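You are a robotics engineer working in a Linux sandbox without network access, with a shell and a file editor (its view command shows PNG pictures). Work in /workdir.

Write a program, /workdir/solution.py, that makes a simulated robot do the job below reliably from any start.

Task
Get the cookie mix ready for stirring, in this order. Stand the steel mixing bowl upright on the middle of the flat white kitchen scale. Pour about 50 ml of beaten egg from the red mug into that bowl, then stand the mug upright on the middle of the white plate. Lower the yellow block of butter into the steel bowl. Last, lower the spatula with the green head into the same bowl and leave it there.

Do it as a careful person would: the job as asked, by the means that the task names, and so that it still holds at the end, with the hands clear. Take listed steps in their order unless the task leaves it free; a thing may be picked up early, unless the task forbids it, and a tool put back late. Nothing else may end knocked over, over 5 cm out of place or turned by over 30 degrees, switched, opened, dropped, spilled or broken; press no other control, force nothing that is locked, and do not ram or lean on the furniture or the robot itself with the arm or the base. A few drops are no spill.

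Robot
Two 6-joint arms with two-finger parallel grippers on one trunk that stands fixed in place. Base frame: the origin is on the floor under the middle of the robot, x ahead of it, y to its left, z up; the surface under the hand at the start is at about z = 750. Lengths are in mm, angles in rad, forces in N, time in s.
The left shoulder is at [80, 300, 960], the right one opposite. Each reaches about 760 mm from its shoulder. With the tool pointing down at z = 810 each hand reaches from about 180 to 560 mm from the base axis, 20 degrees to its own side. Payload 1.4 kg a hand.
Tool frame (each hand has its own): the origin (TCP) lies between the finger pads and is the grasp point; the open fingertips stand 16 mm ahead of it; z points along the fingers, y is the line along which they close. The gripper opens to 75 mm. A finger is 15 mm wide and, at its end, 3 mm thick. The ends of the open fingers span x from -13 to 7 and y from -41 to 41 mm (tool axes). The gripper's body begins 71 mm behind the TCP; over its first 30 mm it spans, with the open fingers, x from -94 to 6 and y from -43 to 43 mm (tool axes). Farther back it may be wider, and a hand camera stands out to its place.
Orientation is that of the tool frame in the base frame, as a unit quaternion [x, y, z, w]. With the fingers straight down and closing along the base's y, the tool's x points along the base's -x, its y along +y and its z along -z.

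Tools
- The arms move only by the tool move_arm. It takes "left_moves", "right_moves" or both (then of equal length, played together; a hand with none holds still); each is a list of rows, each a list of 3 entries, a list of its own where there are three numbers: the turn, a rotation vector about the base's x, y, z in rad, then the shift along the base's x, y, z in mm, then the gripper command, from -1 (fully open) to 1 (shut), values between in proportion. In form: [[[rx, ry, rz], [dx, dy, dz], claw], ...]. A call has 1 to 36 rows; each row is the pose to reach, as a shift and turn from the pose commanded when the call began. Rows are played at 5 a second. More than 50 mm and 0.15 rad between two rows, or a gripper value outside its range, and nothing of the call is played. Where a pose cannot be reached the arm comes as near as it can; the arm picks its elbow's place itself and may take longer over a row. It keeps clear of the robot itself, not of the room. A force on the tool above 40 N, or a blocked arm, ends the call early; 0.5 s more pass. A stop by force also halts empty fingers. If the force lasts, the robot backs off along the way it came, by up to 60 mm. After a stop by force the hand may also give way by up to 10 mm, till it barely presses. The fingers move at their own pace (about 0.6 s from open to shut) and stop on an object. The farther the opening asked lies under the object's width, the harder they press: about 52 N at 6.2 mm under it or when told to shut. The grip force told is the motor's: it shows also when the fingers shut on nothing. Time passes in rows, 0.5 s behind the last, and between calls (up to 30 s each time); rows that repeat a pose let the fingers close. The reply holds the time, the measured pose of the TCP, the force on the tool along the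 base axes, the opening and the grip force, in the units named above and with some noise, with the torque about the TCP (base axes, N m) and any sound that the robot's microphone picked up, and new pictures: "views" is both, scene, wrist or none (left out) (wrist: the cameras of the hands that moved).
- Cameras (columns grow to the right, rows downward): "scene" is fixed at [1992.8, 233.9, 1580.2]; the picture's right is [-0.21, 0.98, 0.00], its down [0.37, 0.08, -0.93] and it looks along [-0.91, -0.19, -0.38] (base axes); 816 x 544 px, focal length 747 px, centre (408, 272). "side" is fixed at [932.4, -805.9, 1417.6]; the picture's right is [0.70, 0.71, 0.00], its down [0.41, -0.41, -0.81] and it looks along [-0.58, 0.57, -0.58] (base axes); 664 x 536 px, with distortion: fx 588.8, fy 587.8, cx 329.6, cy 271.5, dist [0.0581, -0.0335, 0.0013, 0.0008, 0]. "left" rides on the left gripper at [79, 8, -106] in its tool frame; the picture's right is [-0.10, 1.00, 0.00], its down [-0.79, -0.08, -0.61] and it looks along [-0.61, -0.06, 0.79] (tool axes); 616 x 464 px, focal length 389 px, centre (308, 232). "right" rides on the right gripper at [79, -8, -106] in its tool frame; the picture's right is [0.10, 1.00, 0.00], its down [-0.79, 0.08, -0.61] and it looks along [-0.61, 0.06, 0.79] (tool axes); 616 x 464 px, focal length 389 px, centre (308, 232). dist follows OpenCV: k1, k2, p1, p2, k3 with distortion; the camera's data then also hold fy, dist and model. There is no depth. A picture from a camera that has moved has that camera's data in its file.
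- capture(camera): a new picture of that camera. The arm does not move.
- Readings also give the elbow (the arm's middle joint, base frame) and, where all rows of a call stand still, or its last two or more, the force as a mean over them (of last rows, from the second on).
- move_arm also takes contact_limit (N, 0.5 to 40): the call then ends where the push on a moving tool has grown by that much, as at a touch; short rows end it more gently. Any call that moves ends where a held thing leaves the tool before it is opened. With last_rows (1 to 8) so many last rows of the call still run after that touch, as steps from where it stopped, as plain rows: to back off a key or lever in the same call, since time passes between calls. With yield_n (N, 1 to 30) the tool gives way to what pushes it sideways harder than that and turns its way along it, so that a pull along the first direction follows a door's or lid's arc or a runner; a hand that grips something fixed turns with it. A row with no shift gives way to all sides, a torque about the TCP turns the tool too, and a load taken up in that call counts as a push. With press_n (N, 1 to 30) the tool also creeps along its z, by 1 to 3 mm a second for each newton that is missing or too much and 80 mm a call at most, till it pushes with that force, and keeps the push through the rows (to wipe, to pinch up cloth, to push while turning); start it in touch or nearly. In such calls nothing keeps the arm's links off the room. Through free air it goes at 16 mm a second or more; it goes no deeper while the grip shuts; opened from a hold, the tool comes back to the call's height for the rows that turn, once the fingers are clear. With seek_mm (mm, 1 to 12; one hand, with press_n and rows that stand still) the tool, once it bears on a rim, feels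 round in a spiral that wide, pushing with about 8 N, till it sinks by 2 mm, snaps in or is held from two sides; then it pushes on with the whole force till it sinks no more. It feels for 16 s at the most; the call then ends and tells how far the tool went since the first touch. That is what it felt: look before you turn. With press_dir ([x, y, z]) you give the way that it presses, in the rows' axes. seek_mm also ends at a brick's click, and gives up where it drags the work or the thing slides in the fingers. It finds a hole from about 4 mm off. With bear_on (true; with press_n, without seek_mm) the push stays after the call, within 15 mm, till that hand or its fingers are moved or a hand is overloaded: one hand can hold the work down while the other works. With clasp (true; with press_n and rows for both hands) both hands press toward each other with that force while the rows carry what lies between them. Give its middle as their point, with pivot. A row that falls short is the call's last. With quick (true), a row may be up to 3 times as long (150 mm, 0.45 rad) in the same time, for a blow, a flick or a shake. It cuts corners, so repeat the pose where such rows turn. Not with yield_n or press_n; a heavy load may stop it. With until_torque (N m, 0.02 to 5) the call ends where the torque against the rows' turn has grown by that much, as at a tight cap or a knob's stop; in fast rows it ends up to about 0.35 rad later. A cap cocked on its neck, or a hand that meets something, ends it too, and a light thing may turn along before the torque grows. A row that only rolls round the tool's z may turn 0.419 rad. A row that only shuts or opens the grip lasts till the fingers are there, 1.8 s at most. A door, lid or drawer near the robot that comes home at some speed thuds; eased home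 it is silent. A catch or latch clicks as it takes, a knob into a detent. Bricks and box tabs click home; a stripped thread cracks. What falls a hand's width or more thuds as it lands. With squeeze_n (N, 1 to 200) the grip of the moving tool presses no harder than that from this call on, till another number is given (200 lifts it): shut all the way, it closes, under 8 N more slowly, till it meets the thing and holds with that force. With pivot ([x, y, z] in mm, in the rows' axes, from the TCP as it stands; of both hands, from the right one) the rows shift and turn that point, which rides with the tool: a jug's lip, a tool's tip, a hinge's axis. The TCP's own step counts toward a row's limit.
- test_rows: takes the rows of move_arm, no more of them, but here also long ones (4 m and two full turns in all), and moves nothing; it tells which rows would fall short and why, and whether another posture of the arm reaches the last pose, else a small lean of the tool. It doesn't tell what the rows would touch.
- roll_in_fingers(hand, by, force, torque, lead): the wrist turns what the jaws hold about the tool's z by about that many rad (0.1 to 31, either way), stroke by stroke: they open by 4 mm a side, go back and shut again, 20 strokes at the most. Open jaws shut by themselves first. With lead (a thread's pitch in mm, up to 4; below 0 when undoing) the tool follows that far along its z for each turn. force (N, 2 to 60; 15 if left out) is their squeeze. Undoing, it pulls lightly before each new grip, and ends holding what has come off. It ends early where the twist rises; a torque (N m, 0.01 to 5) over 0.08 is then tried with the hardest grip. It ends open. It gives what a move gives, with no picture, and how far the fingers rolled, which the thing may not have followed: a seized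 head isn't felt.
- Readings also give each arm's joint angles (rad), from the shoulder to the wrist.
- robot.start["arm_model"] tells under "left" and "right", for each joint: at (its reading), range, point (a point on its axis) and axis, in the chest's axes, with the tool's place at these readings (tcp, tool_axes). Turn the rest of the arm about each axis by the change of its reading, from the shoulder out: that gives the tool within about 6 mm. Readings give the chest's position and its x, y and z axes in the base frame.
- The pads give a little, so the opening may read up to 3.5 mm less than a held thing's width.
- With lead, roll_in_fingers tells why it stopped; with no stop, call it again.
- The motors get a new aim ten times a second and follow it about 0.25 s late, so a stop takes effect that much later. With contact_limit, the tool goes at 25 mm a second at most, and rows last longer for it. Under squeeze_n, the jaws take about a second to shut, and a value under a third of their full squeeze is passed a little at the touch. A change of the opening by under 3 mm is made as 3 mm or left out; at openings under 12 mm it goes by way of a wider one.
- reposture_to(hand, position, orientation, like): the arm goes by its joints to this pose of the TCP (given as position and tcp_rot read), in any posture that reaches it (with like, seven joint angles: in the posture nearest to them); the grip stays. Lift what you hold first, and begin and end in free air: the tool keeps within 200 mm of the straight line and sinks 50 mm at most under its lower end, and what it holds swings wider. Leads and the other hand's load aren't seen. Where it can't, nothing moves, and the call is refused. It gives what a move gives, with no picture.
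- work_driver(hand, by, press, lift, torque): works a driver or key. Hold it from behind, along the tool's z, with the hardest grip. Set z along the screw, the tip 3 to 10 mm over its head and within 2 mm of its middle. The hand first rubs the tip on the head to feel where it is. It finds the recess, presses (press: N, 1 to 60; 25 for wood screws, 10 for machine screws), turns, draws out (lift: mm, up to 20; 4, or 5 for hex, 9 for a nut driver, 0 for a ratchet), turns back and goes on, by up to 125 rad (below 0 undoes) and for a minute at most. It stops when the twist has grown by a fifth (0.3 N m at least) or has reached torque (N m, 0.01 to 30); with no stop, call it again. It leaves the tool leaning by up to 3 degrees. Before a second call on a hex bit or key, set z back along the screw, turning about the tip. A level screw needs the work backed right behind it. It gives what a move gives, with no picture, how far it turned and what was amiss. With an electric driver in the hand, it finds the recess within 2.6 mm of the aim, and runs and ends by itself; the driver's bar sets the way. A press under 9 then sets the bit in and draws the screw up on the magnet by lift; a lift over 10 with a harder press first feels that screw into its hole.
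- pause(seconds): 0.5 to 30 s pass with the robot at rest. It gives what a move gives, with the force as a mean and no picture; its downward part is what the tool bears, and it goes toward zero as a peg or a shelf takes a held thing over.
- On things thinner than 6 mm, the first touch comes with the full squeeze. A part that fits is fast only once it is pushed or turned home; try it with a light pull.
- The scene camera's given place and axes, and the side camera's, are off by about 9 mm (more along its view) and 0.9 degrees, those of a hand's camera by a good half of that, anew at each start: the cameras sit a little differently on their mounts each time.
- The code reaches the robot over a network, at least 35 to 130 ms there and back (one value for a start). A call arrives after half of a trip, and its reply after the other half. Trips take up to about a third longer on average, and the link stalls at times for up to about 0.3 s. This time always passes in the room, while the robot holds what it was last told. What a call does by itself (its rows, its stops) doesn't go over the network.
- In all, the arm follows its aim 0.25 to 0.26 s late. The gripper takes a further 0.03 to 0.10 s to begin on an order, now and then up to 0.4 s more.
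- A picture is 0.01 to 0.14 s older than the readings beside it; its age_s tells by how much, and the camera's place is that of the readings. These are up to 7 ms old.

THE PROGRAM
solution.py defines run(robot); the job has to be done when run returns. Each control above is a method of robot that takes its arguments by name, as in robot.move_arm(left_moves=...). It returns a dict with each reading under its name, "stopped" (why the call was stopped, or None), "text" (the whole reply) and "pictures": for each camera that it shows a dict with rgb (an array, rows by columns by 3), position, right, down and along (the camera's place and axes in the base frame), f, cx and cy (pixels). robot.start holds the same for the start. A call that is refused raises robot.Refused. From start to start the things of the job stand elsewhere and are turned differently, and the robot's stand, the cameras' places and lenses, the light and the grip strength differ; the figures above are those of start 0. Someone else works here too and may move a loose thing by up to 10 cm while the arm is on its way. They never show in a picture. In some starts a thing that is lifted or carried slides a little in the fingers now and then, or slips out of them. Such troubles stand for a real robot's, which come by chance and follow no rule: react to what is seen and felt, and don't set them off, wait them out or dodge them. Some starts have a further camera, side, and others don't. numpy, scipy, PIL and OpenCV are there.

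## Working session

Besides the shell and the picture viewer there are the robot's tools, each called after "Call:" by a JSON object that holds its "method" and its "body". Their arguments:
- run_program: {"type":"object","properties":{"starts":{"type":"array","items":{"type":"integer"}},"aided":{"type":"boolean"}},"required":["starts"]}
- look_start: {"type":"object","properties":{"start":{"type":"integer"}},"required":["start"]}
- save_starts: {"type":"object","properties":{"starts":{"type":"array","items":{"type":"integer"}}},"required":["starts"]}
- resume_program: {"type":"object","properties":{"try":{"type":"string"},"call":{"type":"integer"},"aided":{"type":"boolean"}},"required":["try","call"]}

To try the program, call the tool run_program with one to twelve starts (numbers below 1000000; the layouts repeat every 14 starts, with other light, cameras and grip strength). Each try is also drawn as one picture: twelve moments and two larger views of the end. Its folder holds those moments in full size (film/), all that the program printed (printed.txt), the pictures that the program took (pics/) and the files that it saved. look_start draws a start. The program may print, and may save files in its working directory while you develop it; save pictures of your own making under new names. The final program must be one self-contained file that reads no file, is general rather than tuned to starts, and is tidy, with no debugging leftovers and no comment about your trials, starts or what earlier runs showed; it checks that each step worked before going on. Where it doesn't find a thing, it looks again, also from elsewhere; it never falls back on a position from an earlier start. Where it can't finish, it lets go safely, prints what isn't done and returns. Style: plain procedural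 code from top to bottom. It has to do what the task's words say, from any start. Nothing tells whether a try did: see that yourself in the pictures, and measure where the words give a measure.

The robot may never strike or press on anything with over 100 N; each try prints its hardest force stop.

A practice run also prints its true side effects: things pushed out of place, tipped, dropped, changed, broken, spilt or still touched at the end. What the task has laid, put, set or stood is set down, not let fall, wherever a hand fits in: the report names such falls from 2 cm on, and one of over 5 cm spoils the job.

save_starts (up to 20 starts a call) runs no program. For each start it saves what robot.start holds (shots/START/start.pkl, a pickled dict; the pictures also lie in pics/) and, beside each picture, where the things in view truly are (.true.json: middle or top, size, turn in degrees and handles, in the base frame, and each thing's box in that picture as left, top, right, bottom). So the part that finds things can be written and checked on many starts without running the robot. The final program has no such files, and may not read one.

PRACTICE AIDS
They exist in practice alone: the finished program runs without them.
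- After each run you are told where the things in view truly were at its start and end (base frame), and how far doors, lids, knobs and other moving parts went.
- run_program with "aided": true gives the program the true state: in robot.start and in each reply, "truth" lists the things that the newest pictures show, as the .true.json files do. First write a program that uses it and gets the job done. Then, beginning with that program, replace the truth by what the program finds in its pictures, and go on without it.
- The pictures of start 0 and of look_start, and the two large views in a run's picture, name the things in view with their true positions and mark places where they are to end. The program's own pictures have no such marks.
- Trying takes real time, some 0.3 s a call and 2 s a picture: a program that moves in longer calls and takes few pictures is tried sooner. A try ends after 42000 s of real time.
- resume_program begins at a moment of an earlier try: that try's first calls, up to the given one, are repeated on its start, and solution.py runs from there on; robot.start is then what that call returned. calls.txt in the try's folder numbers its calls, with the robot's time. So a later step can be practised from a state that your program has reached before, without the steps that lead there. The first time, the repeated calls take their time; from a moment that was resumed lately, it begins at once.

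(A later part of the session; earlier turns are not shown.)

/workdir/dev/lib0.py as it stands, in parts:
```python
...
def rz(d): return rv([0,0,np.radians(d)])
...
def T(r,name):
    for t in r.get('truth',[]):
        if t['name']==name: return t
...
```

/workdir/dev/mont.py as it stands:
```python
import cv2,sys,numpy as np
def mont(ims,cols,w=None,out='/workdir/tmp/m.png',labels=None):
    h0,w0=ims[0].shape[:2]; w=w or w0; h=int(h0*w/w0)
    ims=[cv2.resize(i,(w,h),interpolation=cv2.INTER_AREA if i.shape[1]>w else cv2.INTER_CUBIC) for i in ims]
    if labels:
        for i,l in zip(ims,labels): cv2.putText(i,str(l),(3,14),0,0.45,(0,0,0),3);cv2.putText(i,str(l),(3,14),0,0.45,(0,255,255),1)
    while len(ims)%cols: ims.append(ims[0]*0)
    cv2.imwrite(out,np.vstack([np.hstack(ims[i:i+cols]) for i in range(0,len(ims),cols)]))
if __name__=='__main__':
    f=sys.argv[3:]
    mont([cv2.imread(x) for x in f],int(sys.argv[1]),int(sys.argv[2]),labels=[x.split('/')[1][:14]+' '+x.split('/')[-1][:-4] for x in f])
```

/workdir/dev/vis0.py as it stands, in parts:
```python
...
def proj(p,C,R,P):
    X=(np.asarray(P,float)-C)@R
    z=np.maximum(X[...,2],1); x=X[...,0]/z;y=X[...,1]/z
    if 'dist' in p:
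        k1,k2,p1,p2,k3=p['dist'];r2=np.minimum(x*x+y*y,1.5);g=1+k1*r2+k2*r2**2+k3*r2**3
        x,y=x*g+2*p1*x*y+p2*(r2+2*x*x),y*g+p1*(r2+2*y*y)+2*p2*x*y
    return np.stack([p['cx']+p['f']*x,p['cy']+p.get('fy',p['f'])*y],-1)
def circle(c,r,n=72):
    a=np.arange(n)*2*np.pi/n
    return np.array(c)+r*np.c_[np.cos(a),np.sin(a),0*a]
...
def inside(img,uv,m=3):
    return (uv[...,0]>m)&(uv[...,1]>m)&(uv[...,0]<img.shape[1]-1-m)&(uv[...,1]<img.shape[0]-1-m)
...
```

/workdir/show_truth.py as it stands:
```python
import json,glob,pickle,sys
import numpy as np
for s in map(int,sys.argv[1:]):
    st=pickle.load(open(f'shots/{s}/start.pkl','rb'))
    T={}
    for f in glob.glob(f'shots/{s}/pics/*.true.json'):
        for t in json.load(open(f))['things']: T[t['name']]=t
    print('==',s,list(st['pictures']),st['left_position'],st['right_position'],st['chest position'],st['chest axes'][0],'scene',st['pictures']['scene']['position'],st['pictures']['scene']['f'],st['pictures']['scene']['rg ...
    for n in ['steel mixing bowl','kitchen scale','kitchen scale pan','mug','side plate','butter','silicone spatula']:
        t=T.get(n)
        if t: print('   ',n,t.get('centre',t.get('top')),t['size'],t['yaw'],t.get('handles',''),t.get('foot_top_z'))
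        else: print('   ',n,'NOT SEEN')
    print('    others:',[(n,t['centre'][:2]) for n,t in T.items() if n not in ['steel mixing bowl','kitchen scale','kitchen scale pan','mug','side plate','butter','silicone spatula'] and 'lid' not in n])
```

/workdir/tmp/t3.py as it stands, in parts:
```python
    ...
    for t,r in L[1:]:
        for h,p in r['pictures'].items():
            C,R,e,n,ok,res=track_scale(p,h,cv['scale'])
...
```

```bash
cd /workdir; python3 dev/mont.py 8 230 $(for s in 1 2 3 5 6 7 8 10 11 12 100 101 102 103 104 105 106 107 108 109 110 111 112 113; do echo shots/$s/pics/000_left.png shots/$s/pics/000_right.png; done); python3 show_truth.py 100 101 102 103 | grep -v others | cut -c1-170;  python3 show_truth.py $(seq 100 119) | grep == | cut -c1-50
```

```text
== 100 ['scene', 'right', 'left', 'side'] [393.2, 300.8, 890.4] [395.8, -299.5, 884.5] [0.1, -0.1, 960.1] [1.0, 0.0, 0.0] scene [1329.5 -228.6 1328.6] 703.3 (544, 816, 3)
    steel mixing bowl [570.0, 150.0, 801.0] [234.0, 234.0, 101.0] -90.0  [750.0, 851.0]
    kitchen scale [380.0, 0.0, 759.0] [170.0, 220.0, 18.0] -90.0  [750.0, 768.0]
    kitchen scale pan [398.0, 0.0, 768.0] [146.0, 140.0] -90.0  None
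    mug [358.0, -193.0, 797.0] [116.0, 78.0, 95.0] 29.0 [[405.0, -168.0, 805.0]] [750.0, 845.0]
    side plate [320.0, -472.0, 761.0] [200.0, 200.0, 22.0] 112.0  [750.0, 772.0]
    butter [262.0, 153.0, 768.0] [100.0, 55.0, 36.0] 130.0  [750.0, 786.0]
    silicone spatula [307.0, 408.0, 756.0] [266.0, 54.0, 13.0] 39.0 [[269.0, 377.0, 757.0]] [750.0, 763.0]
== 101 ['scene', 'right', 'left', 'side'] [396.7, 300.4, 886.3] [398.4, -300.0, 885.3] [-0.2, 0.2, 959.9] [1.0, 0.0, 0.0] scene [ 343.  1008.3 1127.8] 658.0 (544, 816, 3)
    steel mixing bowl [570.0, 200.0, 801.0] [234.0, 234.0, 101.0] -90.0  [750.0, 851.0]
    kitchen scale [380.0, 50.0, 759.0] [170.0, 220.0, 18.0] -90.0  [750.0, 768.0]
    kitchen scale pan [398.0, 50.0, 768.0] [146.0, 140.0] -90.0  None
    mug [307.0, -137.0, 797.0] [116.0, 78.0, 95.0] 151.0 [[260.0, -112.0, 805.0]] [750.0, 845.0]
    side plate [348.0, -410.0, 761.0] [200.0, 200.0, 22.0] 67.0  [750.0, 772.0]
    butter [326.0, 248.0, 768.0] [100.0, 55.0, 36.0] -7.0  [750.0, 786.0]
    silicone spatula [337.0, 429.0, 756.0] [266.0, 54.0, 13.0] -51.0 [[306.0, 467.0, 757.0]] [750.0, 763.0]
== 102 ['scene', 'right', 'left', 'side'] [397.2, 300.7, 886.1] [399.7, -299.9, 885.5] [0.1, -0.0, 960.1] [1.0, 0.0, 0.0] scene [ 234.5  889.6 1057.7] 711.3 (544, 816, 3)
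    steel mixing bowl [570.0, 250.0, 801.0] [234.0, 234.0, 101.0] -90.0  [750.0, 851.0]
    kitchen scale [380.0, 100.0, 759.0] [170.0, 220.0, 18.0] -90.0  [750.0, 768.0]
    kitchen scale pan [398.0, 100.0, 768.0] [146.0, 140.0] -90.0  None
    mug [293.0, -89.0, 797.0] [116.0, 78.0, 95.0] 49.0 [[328.0, -48.0, 805.0]] [750.0, 845.0]
    side plate [387.0, -330.0, 761.0] [200.0, 200.0, 22.0] -90.0  [750.0, 772.0]
    butter [320.0, 273.0, 768.0] [100.0, 55.0, 36.0] -148.0  [750.0, 786.0]
    silicone spatula [380.0, 400.0, 756.0] [266.0, 54.0, 13.0] 0.0 [[331.0, 400.0, 757.0]] [750.0, 763.0]
== 103 ['scene', 'right', 'left', 'side'] [397.9, 300.8, 885.0] [399.0, -300.1, 885.8] [-0.1, 0.1, 960.0] [1.0, 0.0, 0.0] scene [1543.1 -550.9 1394. ] 747.3 (544, 816, 3)
    steel mixing bowl [570.0, 250.0, 801.0] [234.0, 234.0, 101.0] -90.0  [750.0, 851.0]
    kitchen scale [380.0, 100.0, 759.0] [170.0, 220.0, 18.0] -90.0  [750.0, 768.0]
    kitchen scale pan [398.0, 100.0, 768.0] [146.0, 140.0] -90.0  None
    mug [332.0, -65.0, 797.0] [116.0, 78.0, 95.0] -150.0 [[285.0, -92.0, 805.0]] [750.0, 845.0]
    side plate [330.0, -397.0, 761.0] [200.0, 200.0, 22.0] -142.0  [750.0, 772.0]
    butter [316.0, 302.0, 768.0] [100.0, 55.0, 36.0] 106.0  [750.0, 786.0]
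    silicone spatula [345.0, 439.0, 756.0] [266.0, 54.0, 13.0] -7.0 [[296.0, 445.0, 757.0]] [750.0, 763.0]
== 100 ['scene', 'right', 'left', 'side'] [393.2, 
== 101 ['scene', 'right', 'left', 'side'] [396.7, 
== 102 ['scene', 'right', 'left', 'side'] [397.2, 
== 103 ['scene', 'right', 'left', 'side'] [397.9, 
== 104 ['scene', 'right', 'left', 'side'] [399.3, 
== 105 ['scene', 'right', 'left', 'side'] [394.2, 
== 106 ['scene', 'right', 'left', 'side'] [396.0, 
== 107 ['scene', 'right', 'left', 'side'] [396.1, 
== 108 ['scene', 'right', 'left', 'side'] [394.0, 
== 109 ['scene', 'right', 'left', 'side'] [398.1, 
== 110 ['scene', 'right', 'left', 'side'] [397.7, 
== 111 ['scene', 'right', 'left', 'side'] [396.9, 
== 112 ['scene', 'right', 'left', 'side'] [398.7, 
== 113 ['scene', 'right', 'left', 'side'] [398.8, 
== 114 ['scene', 'right', 'left', 'side'] [393.8, 
== 115 ['scene', 'right', 'left', 'side'] [397.1, 
== 116 ['scene', 'right', 'left', 'side'] [397.0, 
== 117 ['scene', 'right', 'left', 'side'] [398.2, 
== 118 ['scene', 'right', 'left', 'side'] [399.1, 
== 119 ['scene', 'right', 'left', 'side'] [393.6, 
```

View /workdir/tmp/m.png

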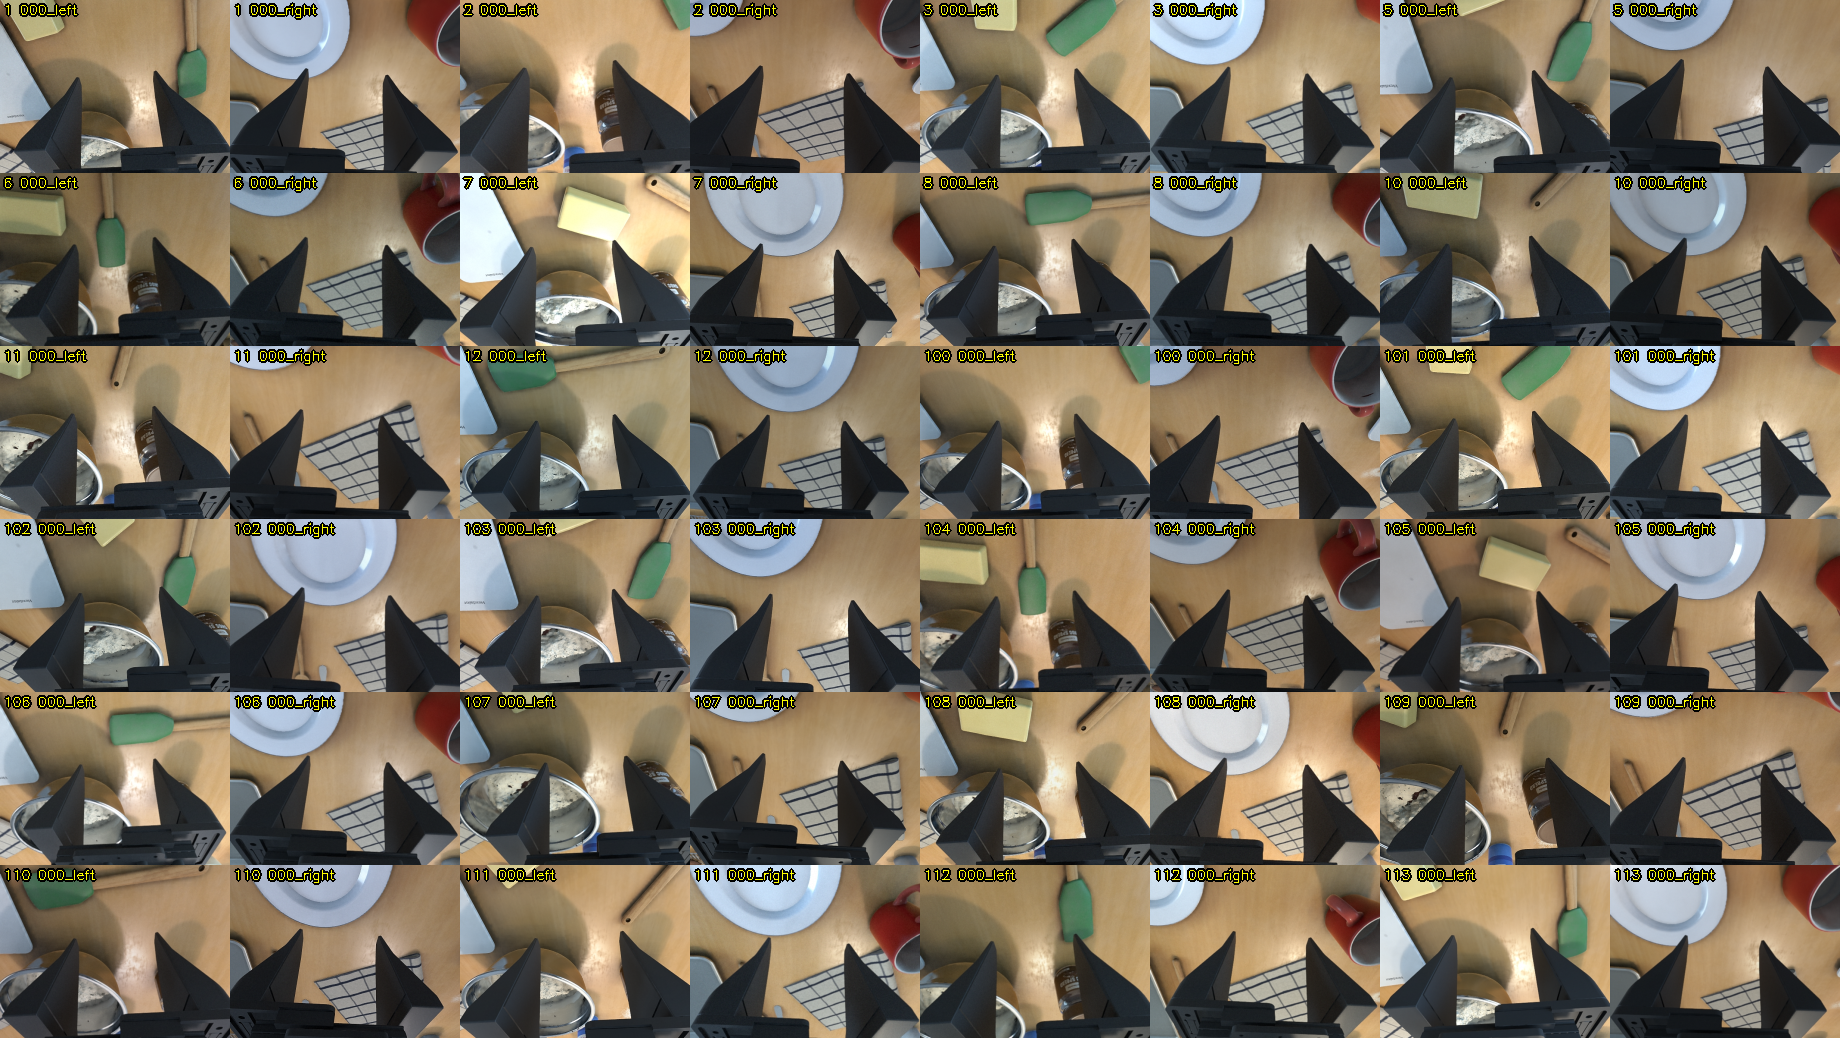

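```bash
cd /workdir; cat > tmp/t8.py <<'E'
import sys; sys.path.insert(0,'dev')
from vis0 import *
D=pickle.load(open('tmp/cal.pkl','rb'))
def rect(d,c,yaw,z,w,h,k):
    u,v=np.meshgrid(np.arange(-w,w,1/k),np.arange(-h,h,1/k))
    P=np.dstack([u,-v,0*u])@rz(yaw).T+[c[0],c[1],z]
    uv=proj(d['p'],d['C'],d['R'],P).astype(np.float32)
    im=cv2.remap(d['p']['rgb'],uv[...,0],uv[...,1],cv2.INTER_CUBIC)[...,::-1].copy()
    for a in range(-200,200,10):
        for b in range(-200,200,10):
            cv2.circle(im,(int((a+w)*k),int((h-b)*k)),2 if a%50==0 and b%50==0 else 0,(255,0,0),-1)
    return im,inside(d['p']['rgb'],uv).mean()*(uv[...,1].max()<260)/np.linalg.norm(d['C']-[c[0],c[1],z])**2*(d['C'][2]-z)
rows=[]
for name,z,w,h,k,off in (('kitchen scale',768,125,95,2.4,90),('silicone spatula',758,140,40,3,0),('mug',844,80,50,3.5,0)):
    c=[]
    for d in D:
        t=T(d['start'],name); cc=np.array(t['centre'][:2])
        if name=='mug': cc=cc-19*rz(t['yaw'])[:2,0]
        c.append(rect(d,cc,t['yaw']+off,z,w,h,k))
    c.sort(key=lambda a:-a[1])
    rows.append(np.hstack([x[0] for x in c[:3 if name!='silicone spatula' else 2]]))
W=max(r.shape[1] for r in rows)
cv2.imwrite('tmp/m.png',np.vstack([np.pad(r,((0,0),(0,W-r.shape[1]),(0,0))) for r in rows]))
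E
python3 tmp/t8.py
```

```text
(no output)
```

View /workdir/tmp/m.png

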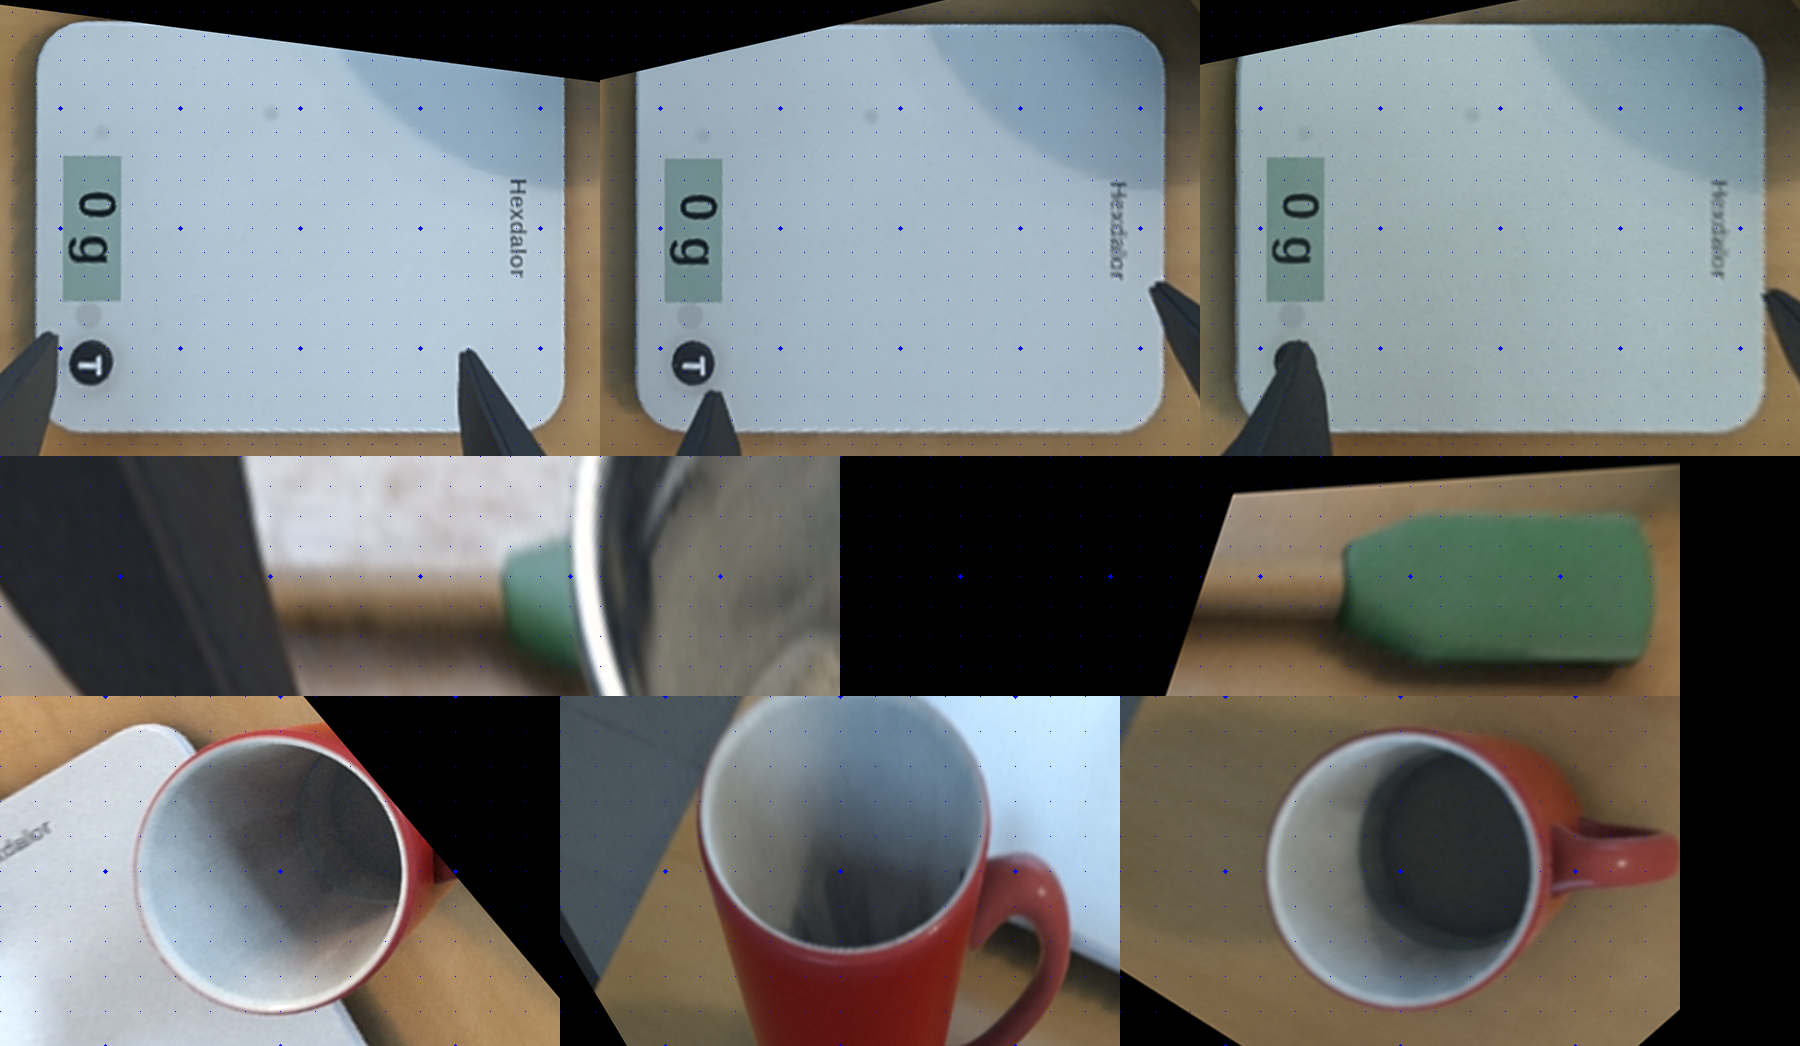

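```bash
mkdir -p /workdir/src; cd /workdir; cat > src/p1_geometry.py <<'E'
"""Gets the cookie mix ready: bowl onto the scale, egg in, mug onto the plate, butter in, spatula in.

Lengths are in mm. A pose is a 4 x 4 matrix in the base frame. The arms are not quite where they
read, so one Kalman filter holds both the arms' errors and the things' poses, and every picture of
a hand camera refines it by fitting the things' outlines. The egg is weighed on the scale's display.
"""
from types import SimpleNamespace

import cv2
import numpy as np
from scipy.spatial import ConvexHull
from scipy.spatial.transform import Rotation

TABLE = 750.0
HANDS = ("left", "right")
UP = np.array([0.0, 0.0, 1.0])
JOINTS = [0, 1, 3, 4, 5, 6]


class GiveUp(Exception):
    """A step cannot be finished."""


# ---------------------------------------------------------------- geometry

def turn(vector):
    return cv2.Rodrigues(np.asarray(vector, float))[0]


def turn_vector(matrix):
    return Rotation.from_matrix(matrix[:3, :3]).as_rotvec()


def pose(position=(0, 0, 0), axes=np.eye(3)):
    matrix = np.eye(4)
    matrix[:3, :3], matrix[:3, 3] = axes, position
    return matrix


def spin(axis, degrees, through=(0, 0, 0)):
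    """The pose that turns about an axis through a point."""
    axes = turn(unit(axis) * np.radians(degrees))
    return pose(through - axes @ through, axes)


def carry(matrix, points):
    return np.asarray(points, float) @ matrix[:3, :3].T + matrix[:3, 3]


def inverse(matrix):
    return pose(-matrix[:3, :3].T @ matrix[:3, 3], matrix[:3, :3].T)


def unit(vector):
    return np.asarray(vector, float) / (np.linalg.norm(vector, axis=-1, keepdims=True) + 1e-12)


def heading(degrees):
    return np.array([np.cos(np.radians(degrees)), np.sin(np.radians(degrees)), 0.0])


def bearing(vector):
    return np.degrees(np.arctan2(vector[1], vector[0]))


def wrapped(degrees):
    return (degrees + 180) % 360 - 180


def gap(a, b):
    """Distance of two poses as seen from above."""
    return np.linalg.norm(a[:2, 3] - b[:2, 3])


def lean(matrix):
    return np.degrees(np.arccos(np.clip(matrix[2, 2], -1, 1)))


def tool_down(position, yaw):
    """Fingers straight down; at yaw 0 the camera is on the robot's side and looks ahead."""
    return pose(position, spin(UP, yaw)[:3, :3] @ np.diag([-1.0, 1.0, -1.0]))


def squared_up(axes):
    u, _, vt = np.linalg.svd(np.asarray(axes, float))
    return u @ vt


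def ramp(values, low, high):
    return np.clip((values - low) / (high - low), 0, 1)


# ---------------------------------------------------------------- the things' shapes
# Each thing's own frame stands on the table under its middle. x points from the scale's display to
# its pan, to the mug's handle, along the butter, and from the spatula's handle to its head, whose
# middle is its origin.

def ring(radius, z, x=0.0, y=0.0, count=48):
    return np.array([radius * heading(a) + (x, y, z) for a in np.arange(count) * 360 / count])


def slab(half_x, half_y, corner, z, x=0.0):
    return np.vstack([ring(corner, z, x + i * (half_x - corner), j * (half_y - corner), 16)
                      for i in (-1, 1) for j in (-1, 1)])


def mirrored(points):
    return np.array([(x, side * y, z) for x, y, z in points for side in (-1, 1)], float)


PAN = np.array([18.0, 0.0, 18.0])
DISPLAY = np.array([-86.0, 0.0, 18.0])
PLATE_FLOOR = 8.0
BOWL_RADIUS, BOWL_HEIGHT = 117.0, 101.0
MUG_RADIUS, MUG_HEIGHT = 39.0, 95.0
MUG_HANDLE = np.array([(50, 0, 79), (60, 0, 79), (69, 0, 72), (72, 0, 60), (70, 0, 46), (62, 0, 34)], float)
BUTTER = np.array([100.0, 55.0, 36.0])
SPATULA_END, SPATULA_TIP = -215.0, 51.0

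# An outline is the silhouette of some points, with the channel that drops across it going outward.
OUTLINES = {
    "scale": [(slab(110, 85, 19, 17.3), "blue"), (slab(12, 30, 0.5, 18, DISPLAY[0]), "dark")],
    "plate": [(ring(100, 21), "blue")],
    "bowl": [(np.vstack([ring(114 + 3 * np.cos(a), 98 + 3 * np.sin(a)) for a in np.arange(8) * np.pi / 4]), "steel")],
    "mug": [(ring(37.3, 95), "glaze"), (np.vstack([ring(39, 93.5), ring(39, 7), ring(35, 1)]), "red")],
    "butter": [(np.vstack([slab(50, 27.5, 2, 2), slab(50, 27.5, 2, 34), slab(48.5, 26, 2, 36)]), "yellow")],
    "spatula": [(mirrored([(-54, 10, 2), (-54, 10, 11), (-28, 26, 3), (-28, 26, 8), (43, 26, 2), (43, 26, 4),
                           (48, 21, 3), (51, 8, 3)]), "green")],
}
THINGS = list(OUTLINES)

# For the search from above: height of the telling face, its outline, its colour, the yaws to try.
FACES = {
    "scale": (18, slab(110, 85, 19, 0), "white", range(0, 180, 10)),
    "plate": (21, ring(100, 0), "white", [0]),
    "bowl": (99, ring(116, 0), "neutral", [0]),
    "mug": (95, ring(37, 0), "neutral", [0]),
    "butter": (26, slab(51, 30, 3, 0), "yellow", range(0, 180, 15)),
    "spatula": (6, OUTLINES["spatula"][0][0], "green", range(0, 360, 15)),
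}


# ---------------------------------------------------------------- the arms and the filter
# An arm's errors: a small turn and shift of the link before each joint, and of the camera's mount.
# A thing's entries: a turn and a shift from its reference pose, both along the base axes.

LINK_TILT = np.radians([0.9, 0.2, 0.15, 0.1, 0.15, 0.1])
JOINT_OFFSET = np.radians([0.6, 0.7, 0.3, 3.0, 1.3, 1.8])
LINK_SHIFT = [9.0, 2.3, 0.5, 0.5, 0.5, 2.0]
MOUNT_SPREAD = np.r_[np.radians([0.4] * 3), [3.2] * 3]
PICTURE_SPREAD = np.r_[np.radians([0.1] * 3), [0.8] * 3]
RESTING_SPREAD = np.array([0.002, 0.002, 0.5, 60.0, 60.0, 0.5])
LOOSE_SPREAD = np.array([0.15, 0.15, 0.15, 12.0, 12.0, 12.0])
SLOTS = {hand: slice(42 * i, 42 * i + 42) for i, hand in enumerate(HANDS)}
SLOTS.update({name: slice(84 + 6 * i, 90 + 6 * i) for i, name in enumerate(THINGS)})


def arm_of(start, hand):
    told, picture = start["arm_model"][hand], start["pictures"][hand]
    chest = pose(start["chest position"], squared_up(np.transpose(start["chest axes"])))
    return SimpleNamespace(
        at=np.array(told["at"])[JOINTS], limits=np.array(told["range"])[JOINTS],
        points=carry(chest, np.array(told["point"])[JOINTS]),
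        axes=unit(np.array(told["axis"])[JOINTS] @ chest[:3, :3].T),
        tool=chest @ pose(told["tcp"], squared_up(np.transpose(told["tool_axes"]))),
        mount=inverse(read_tool(start, hand)) @ read_camera(picture), lens=picture, claw=-1.0)


def begin(robot):
    """Everything that the program knows, in one record."""
    arms = {hand: arm_of(robot.start, hand) for hand in HANDS}
    size = SLOTS[THINGS[-1]].stop
    cover = np.eye(size)
    for hand, arm in arms.items():
        block = np.diag(np.r_[np.c_[np.repeat(LINK_TILT, 3).reshape(6, 3), np.repeat(LINK_SHIFT, 3).reshape(6, 3)].ravel(),
                              MOUNT_SPREAD] ** 2)
        for j, axis in enumerate(arm.axes):
            block[6 * j:6 * j + 3, 6 * j:6 * j + 3] += np.outer(axis, axis) * JOINT_OFFSET[j] ** 2
        cover[SLOTS[hand], SLOTS[hand]] = block
    return SimpleNamespace(robot=robot, reply=robot.start, arms=arms, mean=np.zeros(size), cover=cover,
                           references={}, wood={})


def read_tool(reply, hand):
    return pose(reply[hand + "_position"], Rotation.from_quat(reply[hand + "_tcp_rot"]).as_matrix())


def read_camera(picture):
    return pose(picture["position"], squared_up(np.c_[picture["right"], picture["down"], picture["along"]]))


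def read_joints(reply, hand):
    return np.array(reply[hand + "_joint angles"])[JOINTS]


def forward(arm, joints, errors=None):
    """The tool's pose, and for each joint its point, its axis and the axes of the link before it."""
    chain, links = np.eye(4), []
    for j, (point, axis) in enumerate(zip(arm.points, arm.axes)):
        if errors is not None:
            tilt = turn(errors[6 * j:6 * j + 3])
            chain = chain @ pose(point - tilt @ point + errors[6 * j + 3:6 * j + 6], tilt)
        links.append((carry(chain, point), chain[:3, :3] @ axis, chain[:3, :3]))
        axes = turn(axis * (joints[j] - arm.at[j]))
        chain = chain @ pose(point - axes @ point, axes)
    return chain @ arm.tool, links


def solve_joints(S, hand, target, guess=None):
    """Joint readings that bring the true tool to a pose, and the room left to the limits (rad)."""
    arm = S.arms[hand]
    joints = arm.at.copy() if guess is None else guess.copy()
    for _ in range(30):
        tool, links = forward(arm, joints, S.mean[SLOTS[hand]])
        miss = np.r_[target[:3, 3] - tool[:3, 3], 200 * turn_vector(target[:3, :3] @ tool[:3, :3].T)]
        if np.abs(miss).max() < 0.1:
            return joints, np.minimum(joints - arm.limits[:, 0], arm.limits[:, 1] - joints).min()
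        points, axes = np.array([link[0] for link in links]), np.array([link[1] for link in links])
        slope = np.c_[np.cross(axes, tool[:3, 3] - points), 200 * axes].T
        step = np.linalg.solve(slope.T @ slope + 50 * np.eye(6), slope.T @ miss)
        joints = np.clip(joints + step * min(1, 0.6 / np.abs(step).max()), *arm.limits.T)
    return joints, -np.linalg.norm(miss) / 200


def true_tool(S, hand):
    arm, joints = S.arms[hand], read_joints(S.reply, hand)
    return forward(arm, joints, S.mean[SLOTS[hand]])[0] @ inverse(forward(arm, joints)[0]) @ read_tool(S.reply, hand)


def mount_error(mean, hand):
    errors = mean[SLOTS[hand]]
    return pose(errors[39:], turn(errors[36:39]))


def true_camera(S, view, mean):
    """A picture's camera pose, and how its turn and shift depend on the arm's errors."""
    arm = S.arms[view.hand]
    tool, links = forward(arm, view.joints, mean[SLOTS[view.hand]])
    camera = tool @ view.mount @ mount_error(mean, view.hand)
    slope = []
    for point, _, axes in links + [(camera[:3, 3], None, camera[:3, :3])]:
        slope += [np.c_[axes.T, np.cross(axes.T, camera[:3, 3] - point)], np.c_[np.zeros((3, 3)), axes.T]]
    return camera, np.vstack(slope).T


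def nudged(matrix, change):
    return pose(matrix[:3, 3] + change[3:], turn(change[:3]) @ matrix[:3, :3])


def where(S, name):
    return nudged(S.references[name], S.mean[SLOTS[name]])


def forgetting(S, name, spread):
    """The filter's mean and covariance without what it knew of a thing."""
    mean, cover, slot = S.mean.copy(), S.cover.copy(), SLOTS[name]
    mean[slot], cover[slot, :], cover[:, slot] = 0, 0, 0
    cover[slot, slot] = np.diag(spread ** 2)
    return mean, cover


def assume(S, name, matrix):
    S.mean, S.cover = forgetting(S, name, RESTING_SPREAD)
    S.references[name] = matrix


def standing(position, yaw, height=0.0):
    return pose((position[0], position[1], TABLE + height), spin(UP, yaw)[:3, :3])


E
cat > tmp/t9.py <<'E'
import sys,glob,pickle; sys.path.insert(0,'dev')
exec(open('src/p1_geometry.py').read())
from mont import mont
for h in HANDS:
    M=[];U=[]
    for f in glob.glob('shots/*/start.pkl'):
        st=pickle.load(open(f,'rb')); g=st['pictures'][h]['rgb'].astype(float).max(2)
        g=cv2.GaussianBlur(g,(0,0),1); m=(g<85).astype(np.uint8); M.append(m)
        U.append(arm_of(st,h).mount)
    print(np.mean(U,0).round(3))
    cv2.imwrite(f'tmp/f_{h}.png',(np.mean(M,0)*255).astype(np.uint8))
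    mount=np.mean(U,0)
    im=cv2.cvtColor((np.mean(M,0)*255).astype(np.uint8),cv2.COLOR_GRAY2BGR)
    for s in (-1,1):
        P=[(7,37.5,16),(7,41,16),(-8,37.5,16),(7,37.5,-71),(7,62,-45),(7,62,-71),(-94,37.5,-71),(-94,37.5,-55)]
        X=carry(inverse(mount),np.array(P)*[1,s,1]); uv=X[:,:2]/X[:,2:]*388.6+[308,232]
        for k,u in enumerate(uv): cv2.circle(im,tuple(map(int,u)),3,(0,0,255),-1); cv2.putText(im,str(k),tuple(map(int,u)),0,.5,(0,255,0))
    cv2.imwrite(f'tmp/f_{h}.png',im)
mont([cv2.imread(f'tmp/f_{h}.png') for h in HANDS],2)
E
python3 tmp/t9.py
```

```text
[[-9.70000e-02 -7.87000e-01 -6.09000e-01  7.93660e+01]
 [ 9.95000e-01 -7.70000e-02 -6.00000e-02  7.79200e+00]
 [ 0.00000e+00 -6.12000e-01  7.91000e-01 -1.06203e+02]
 [ 0.00000e+00  0.00000e+00  0.00000e+00  1.00000e+00]]
[[ 9.80000e-02 -7.87000e-01 -6.09000e-01  7.95800e+01]
 [ 9.95000e-01  7.70000e-02  6.00000e-02 -7.90700e+00]
 [ 0.00000e+00 -6.12000e-01  7.91000e-01 -1.06107e+02]
 [ 0.00000e+00  0.00000e+00  0.00000e+00  1.00000e+00]]
```

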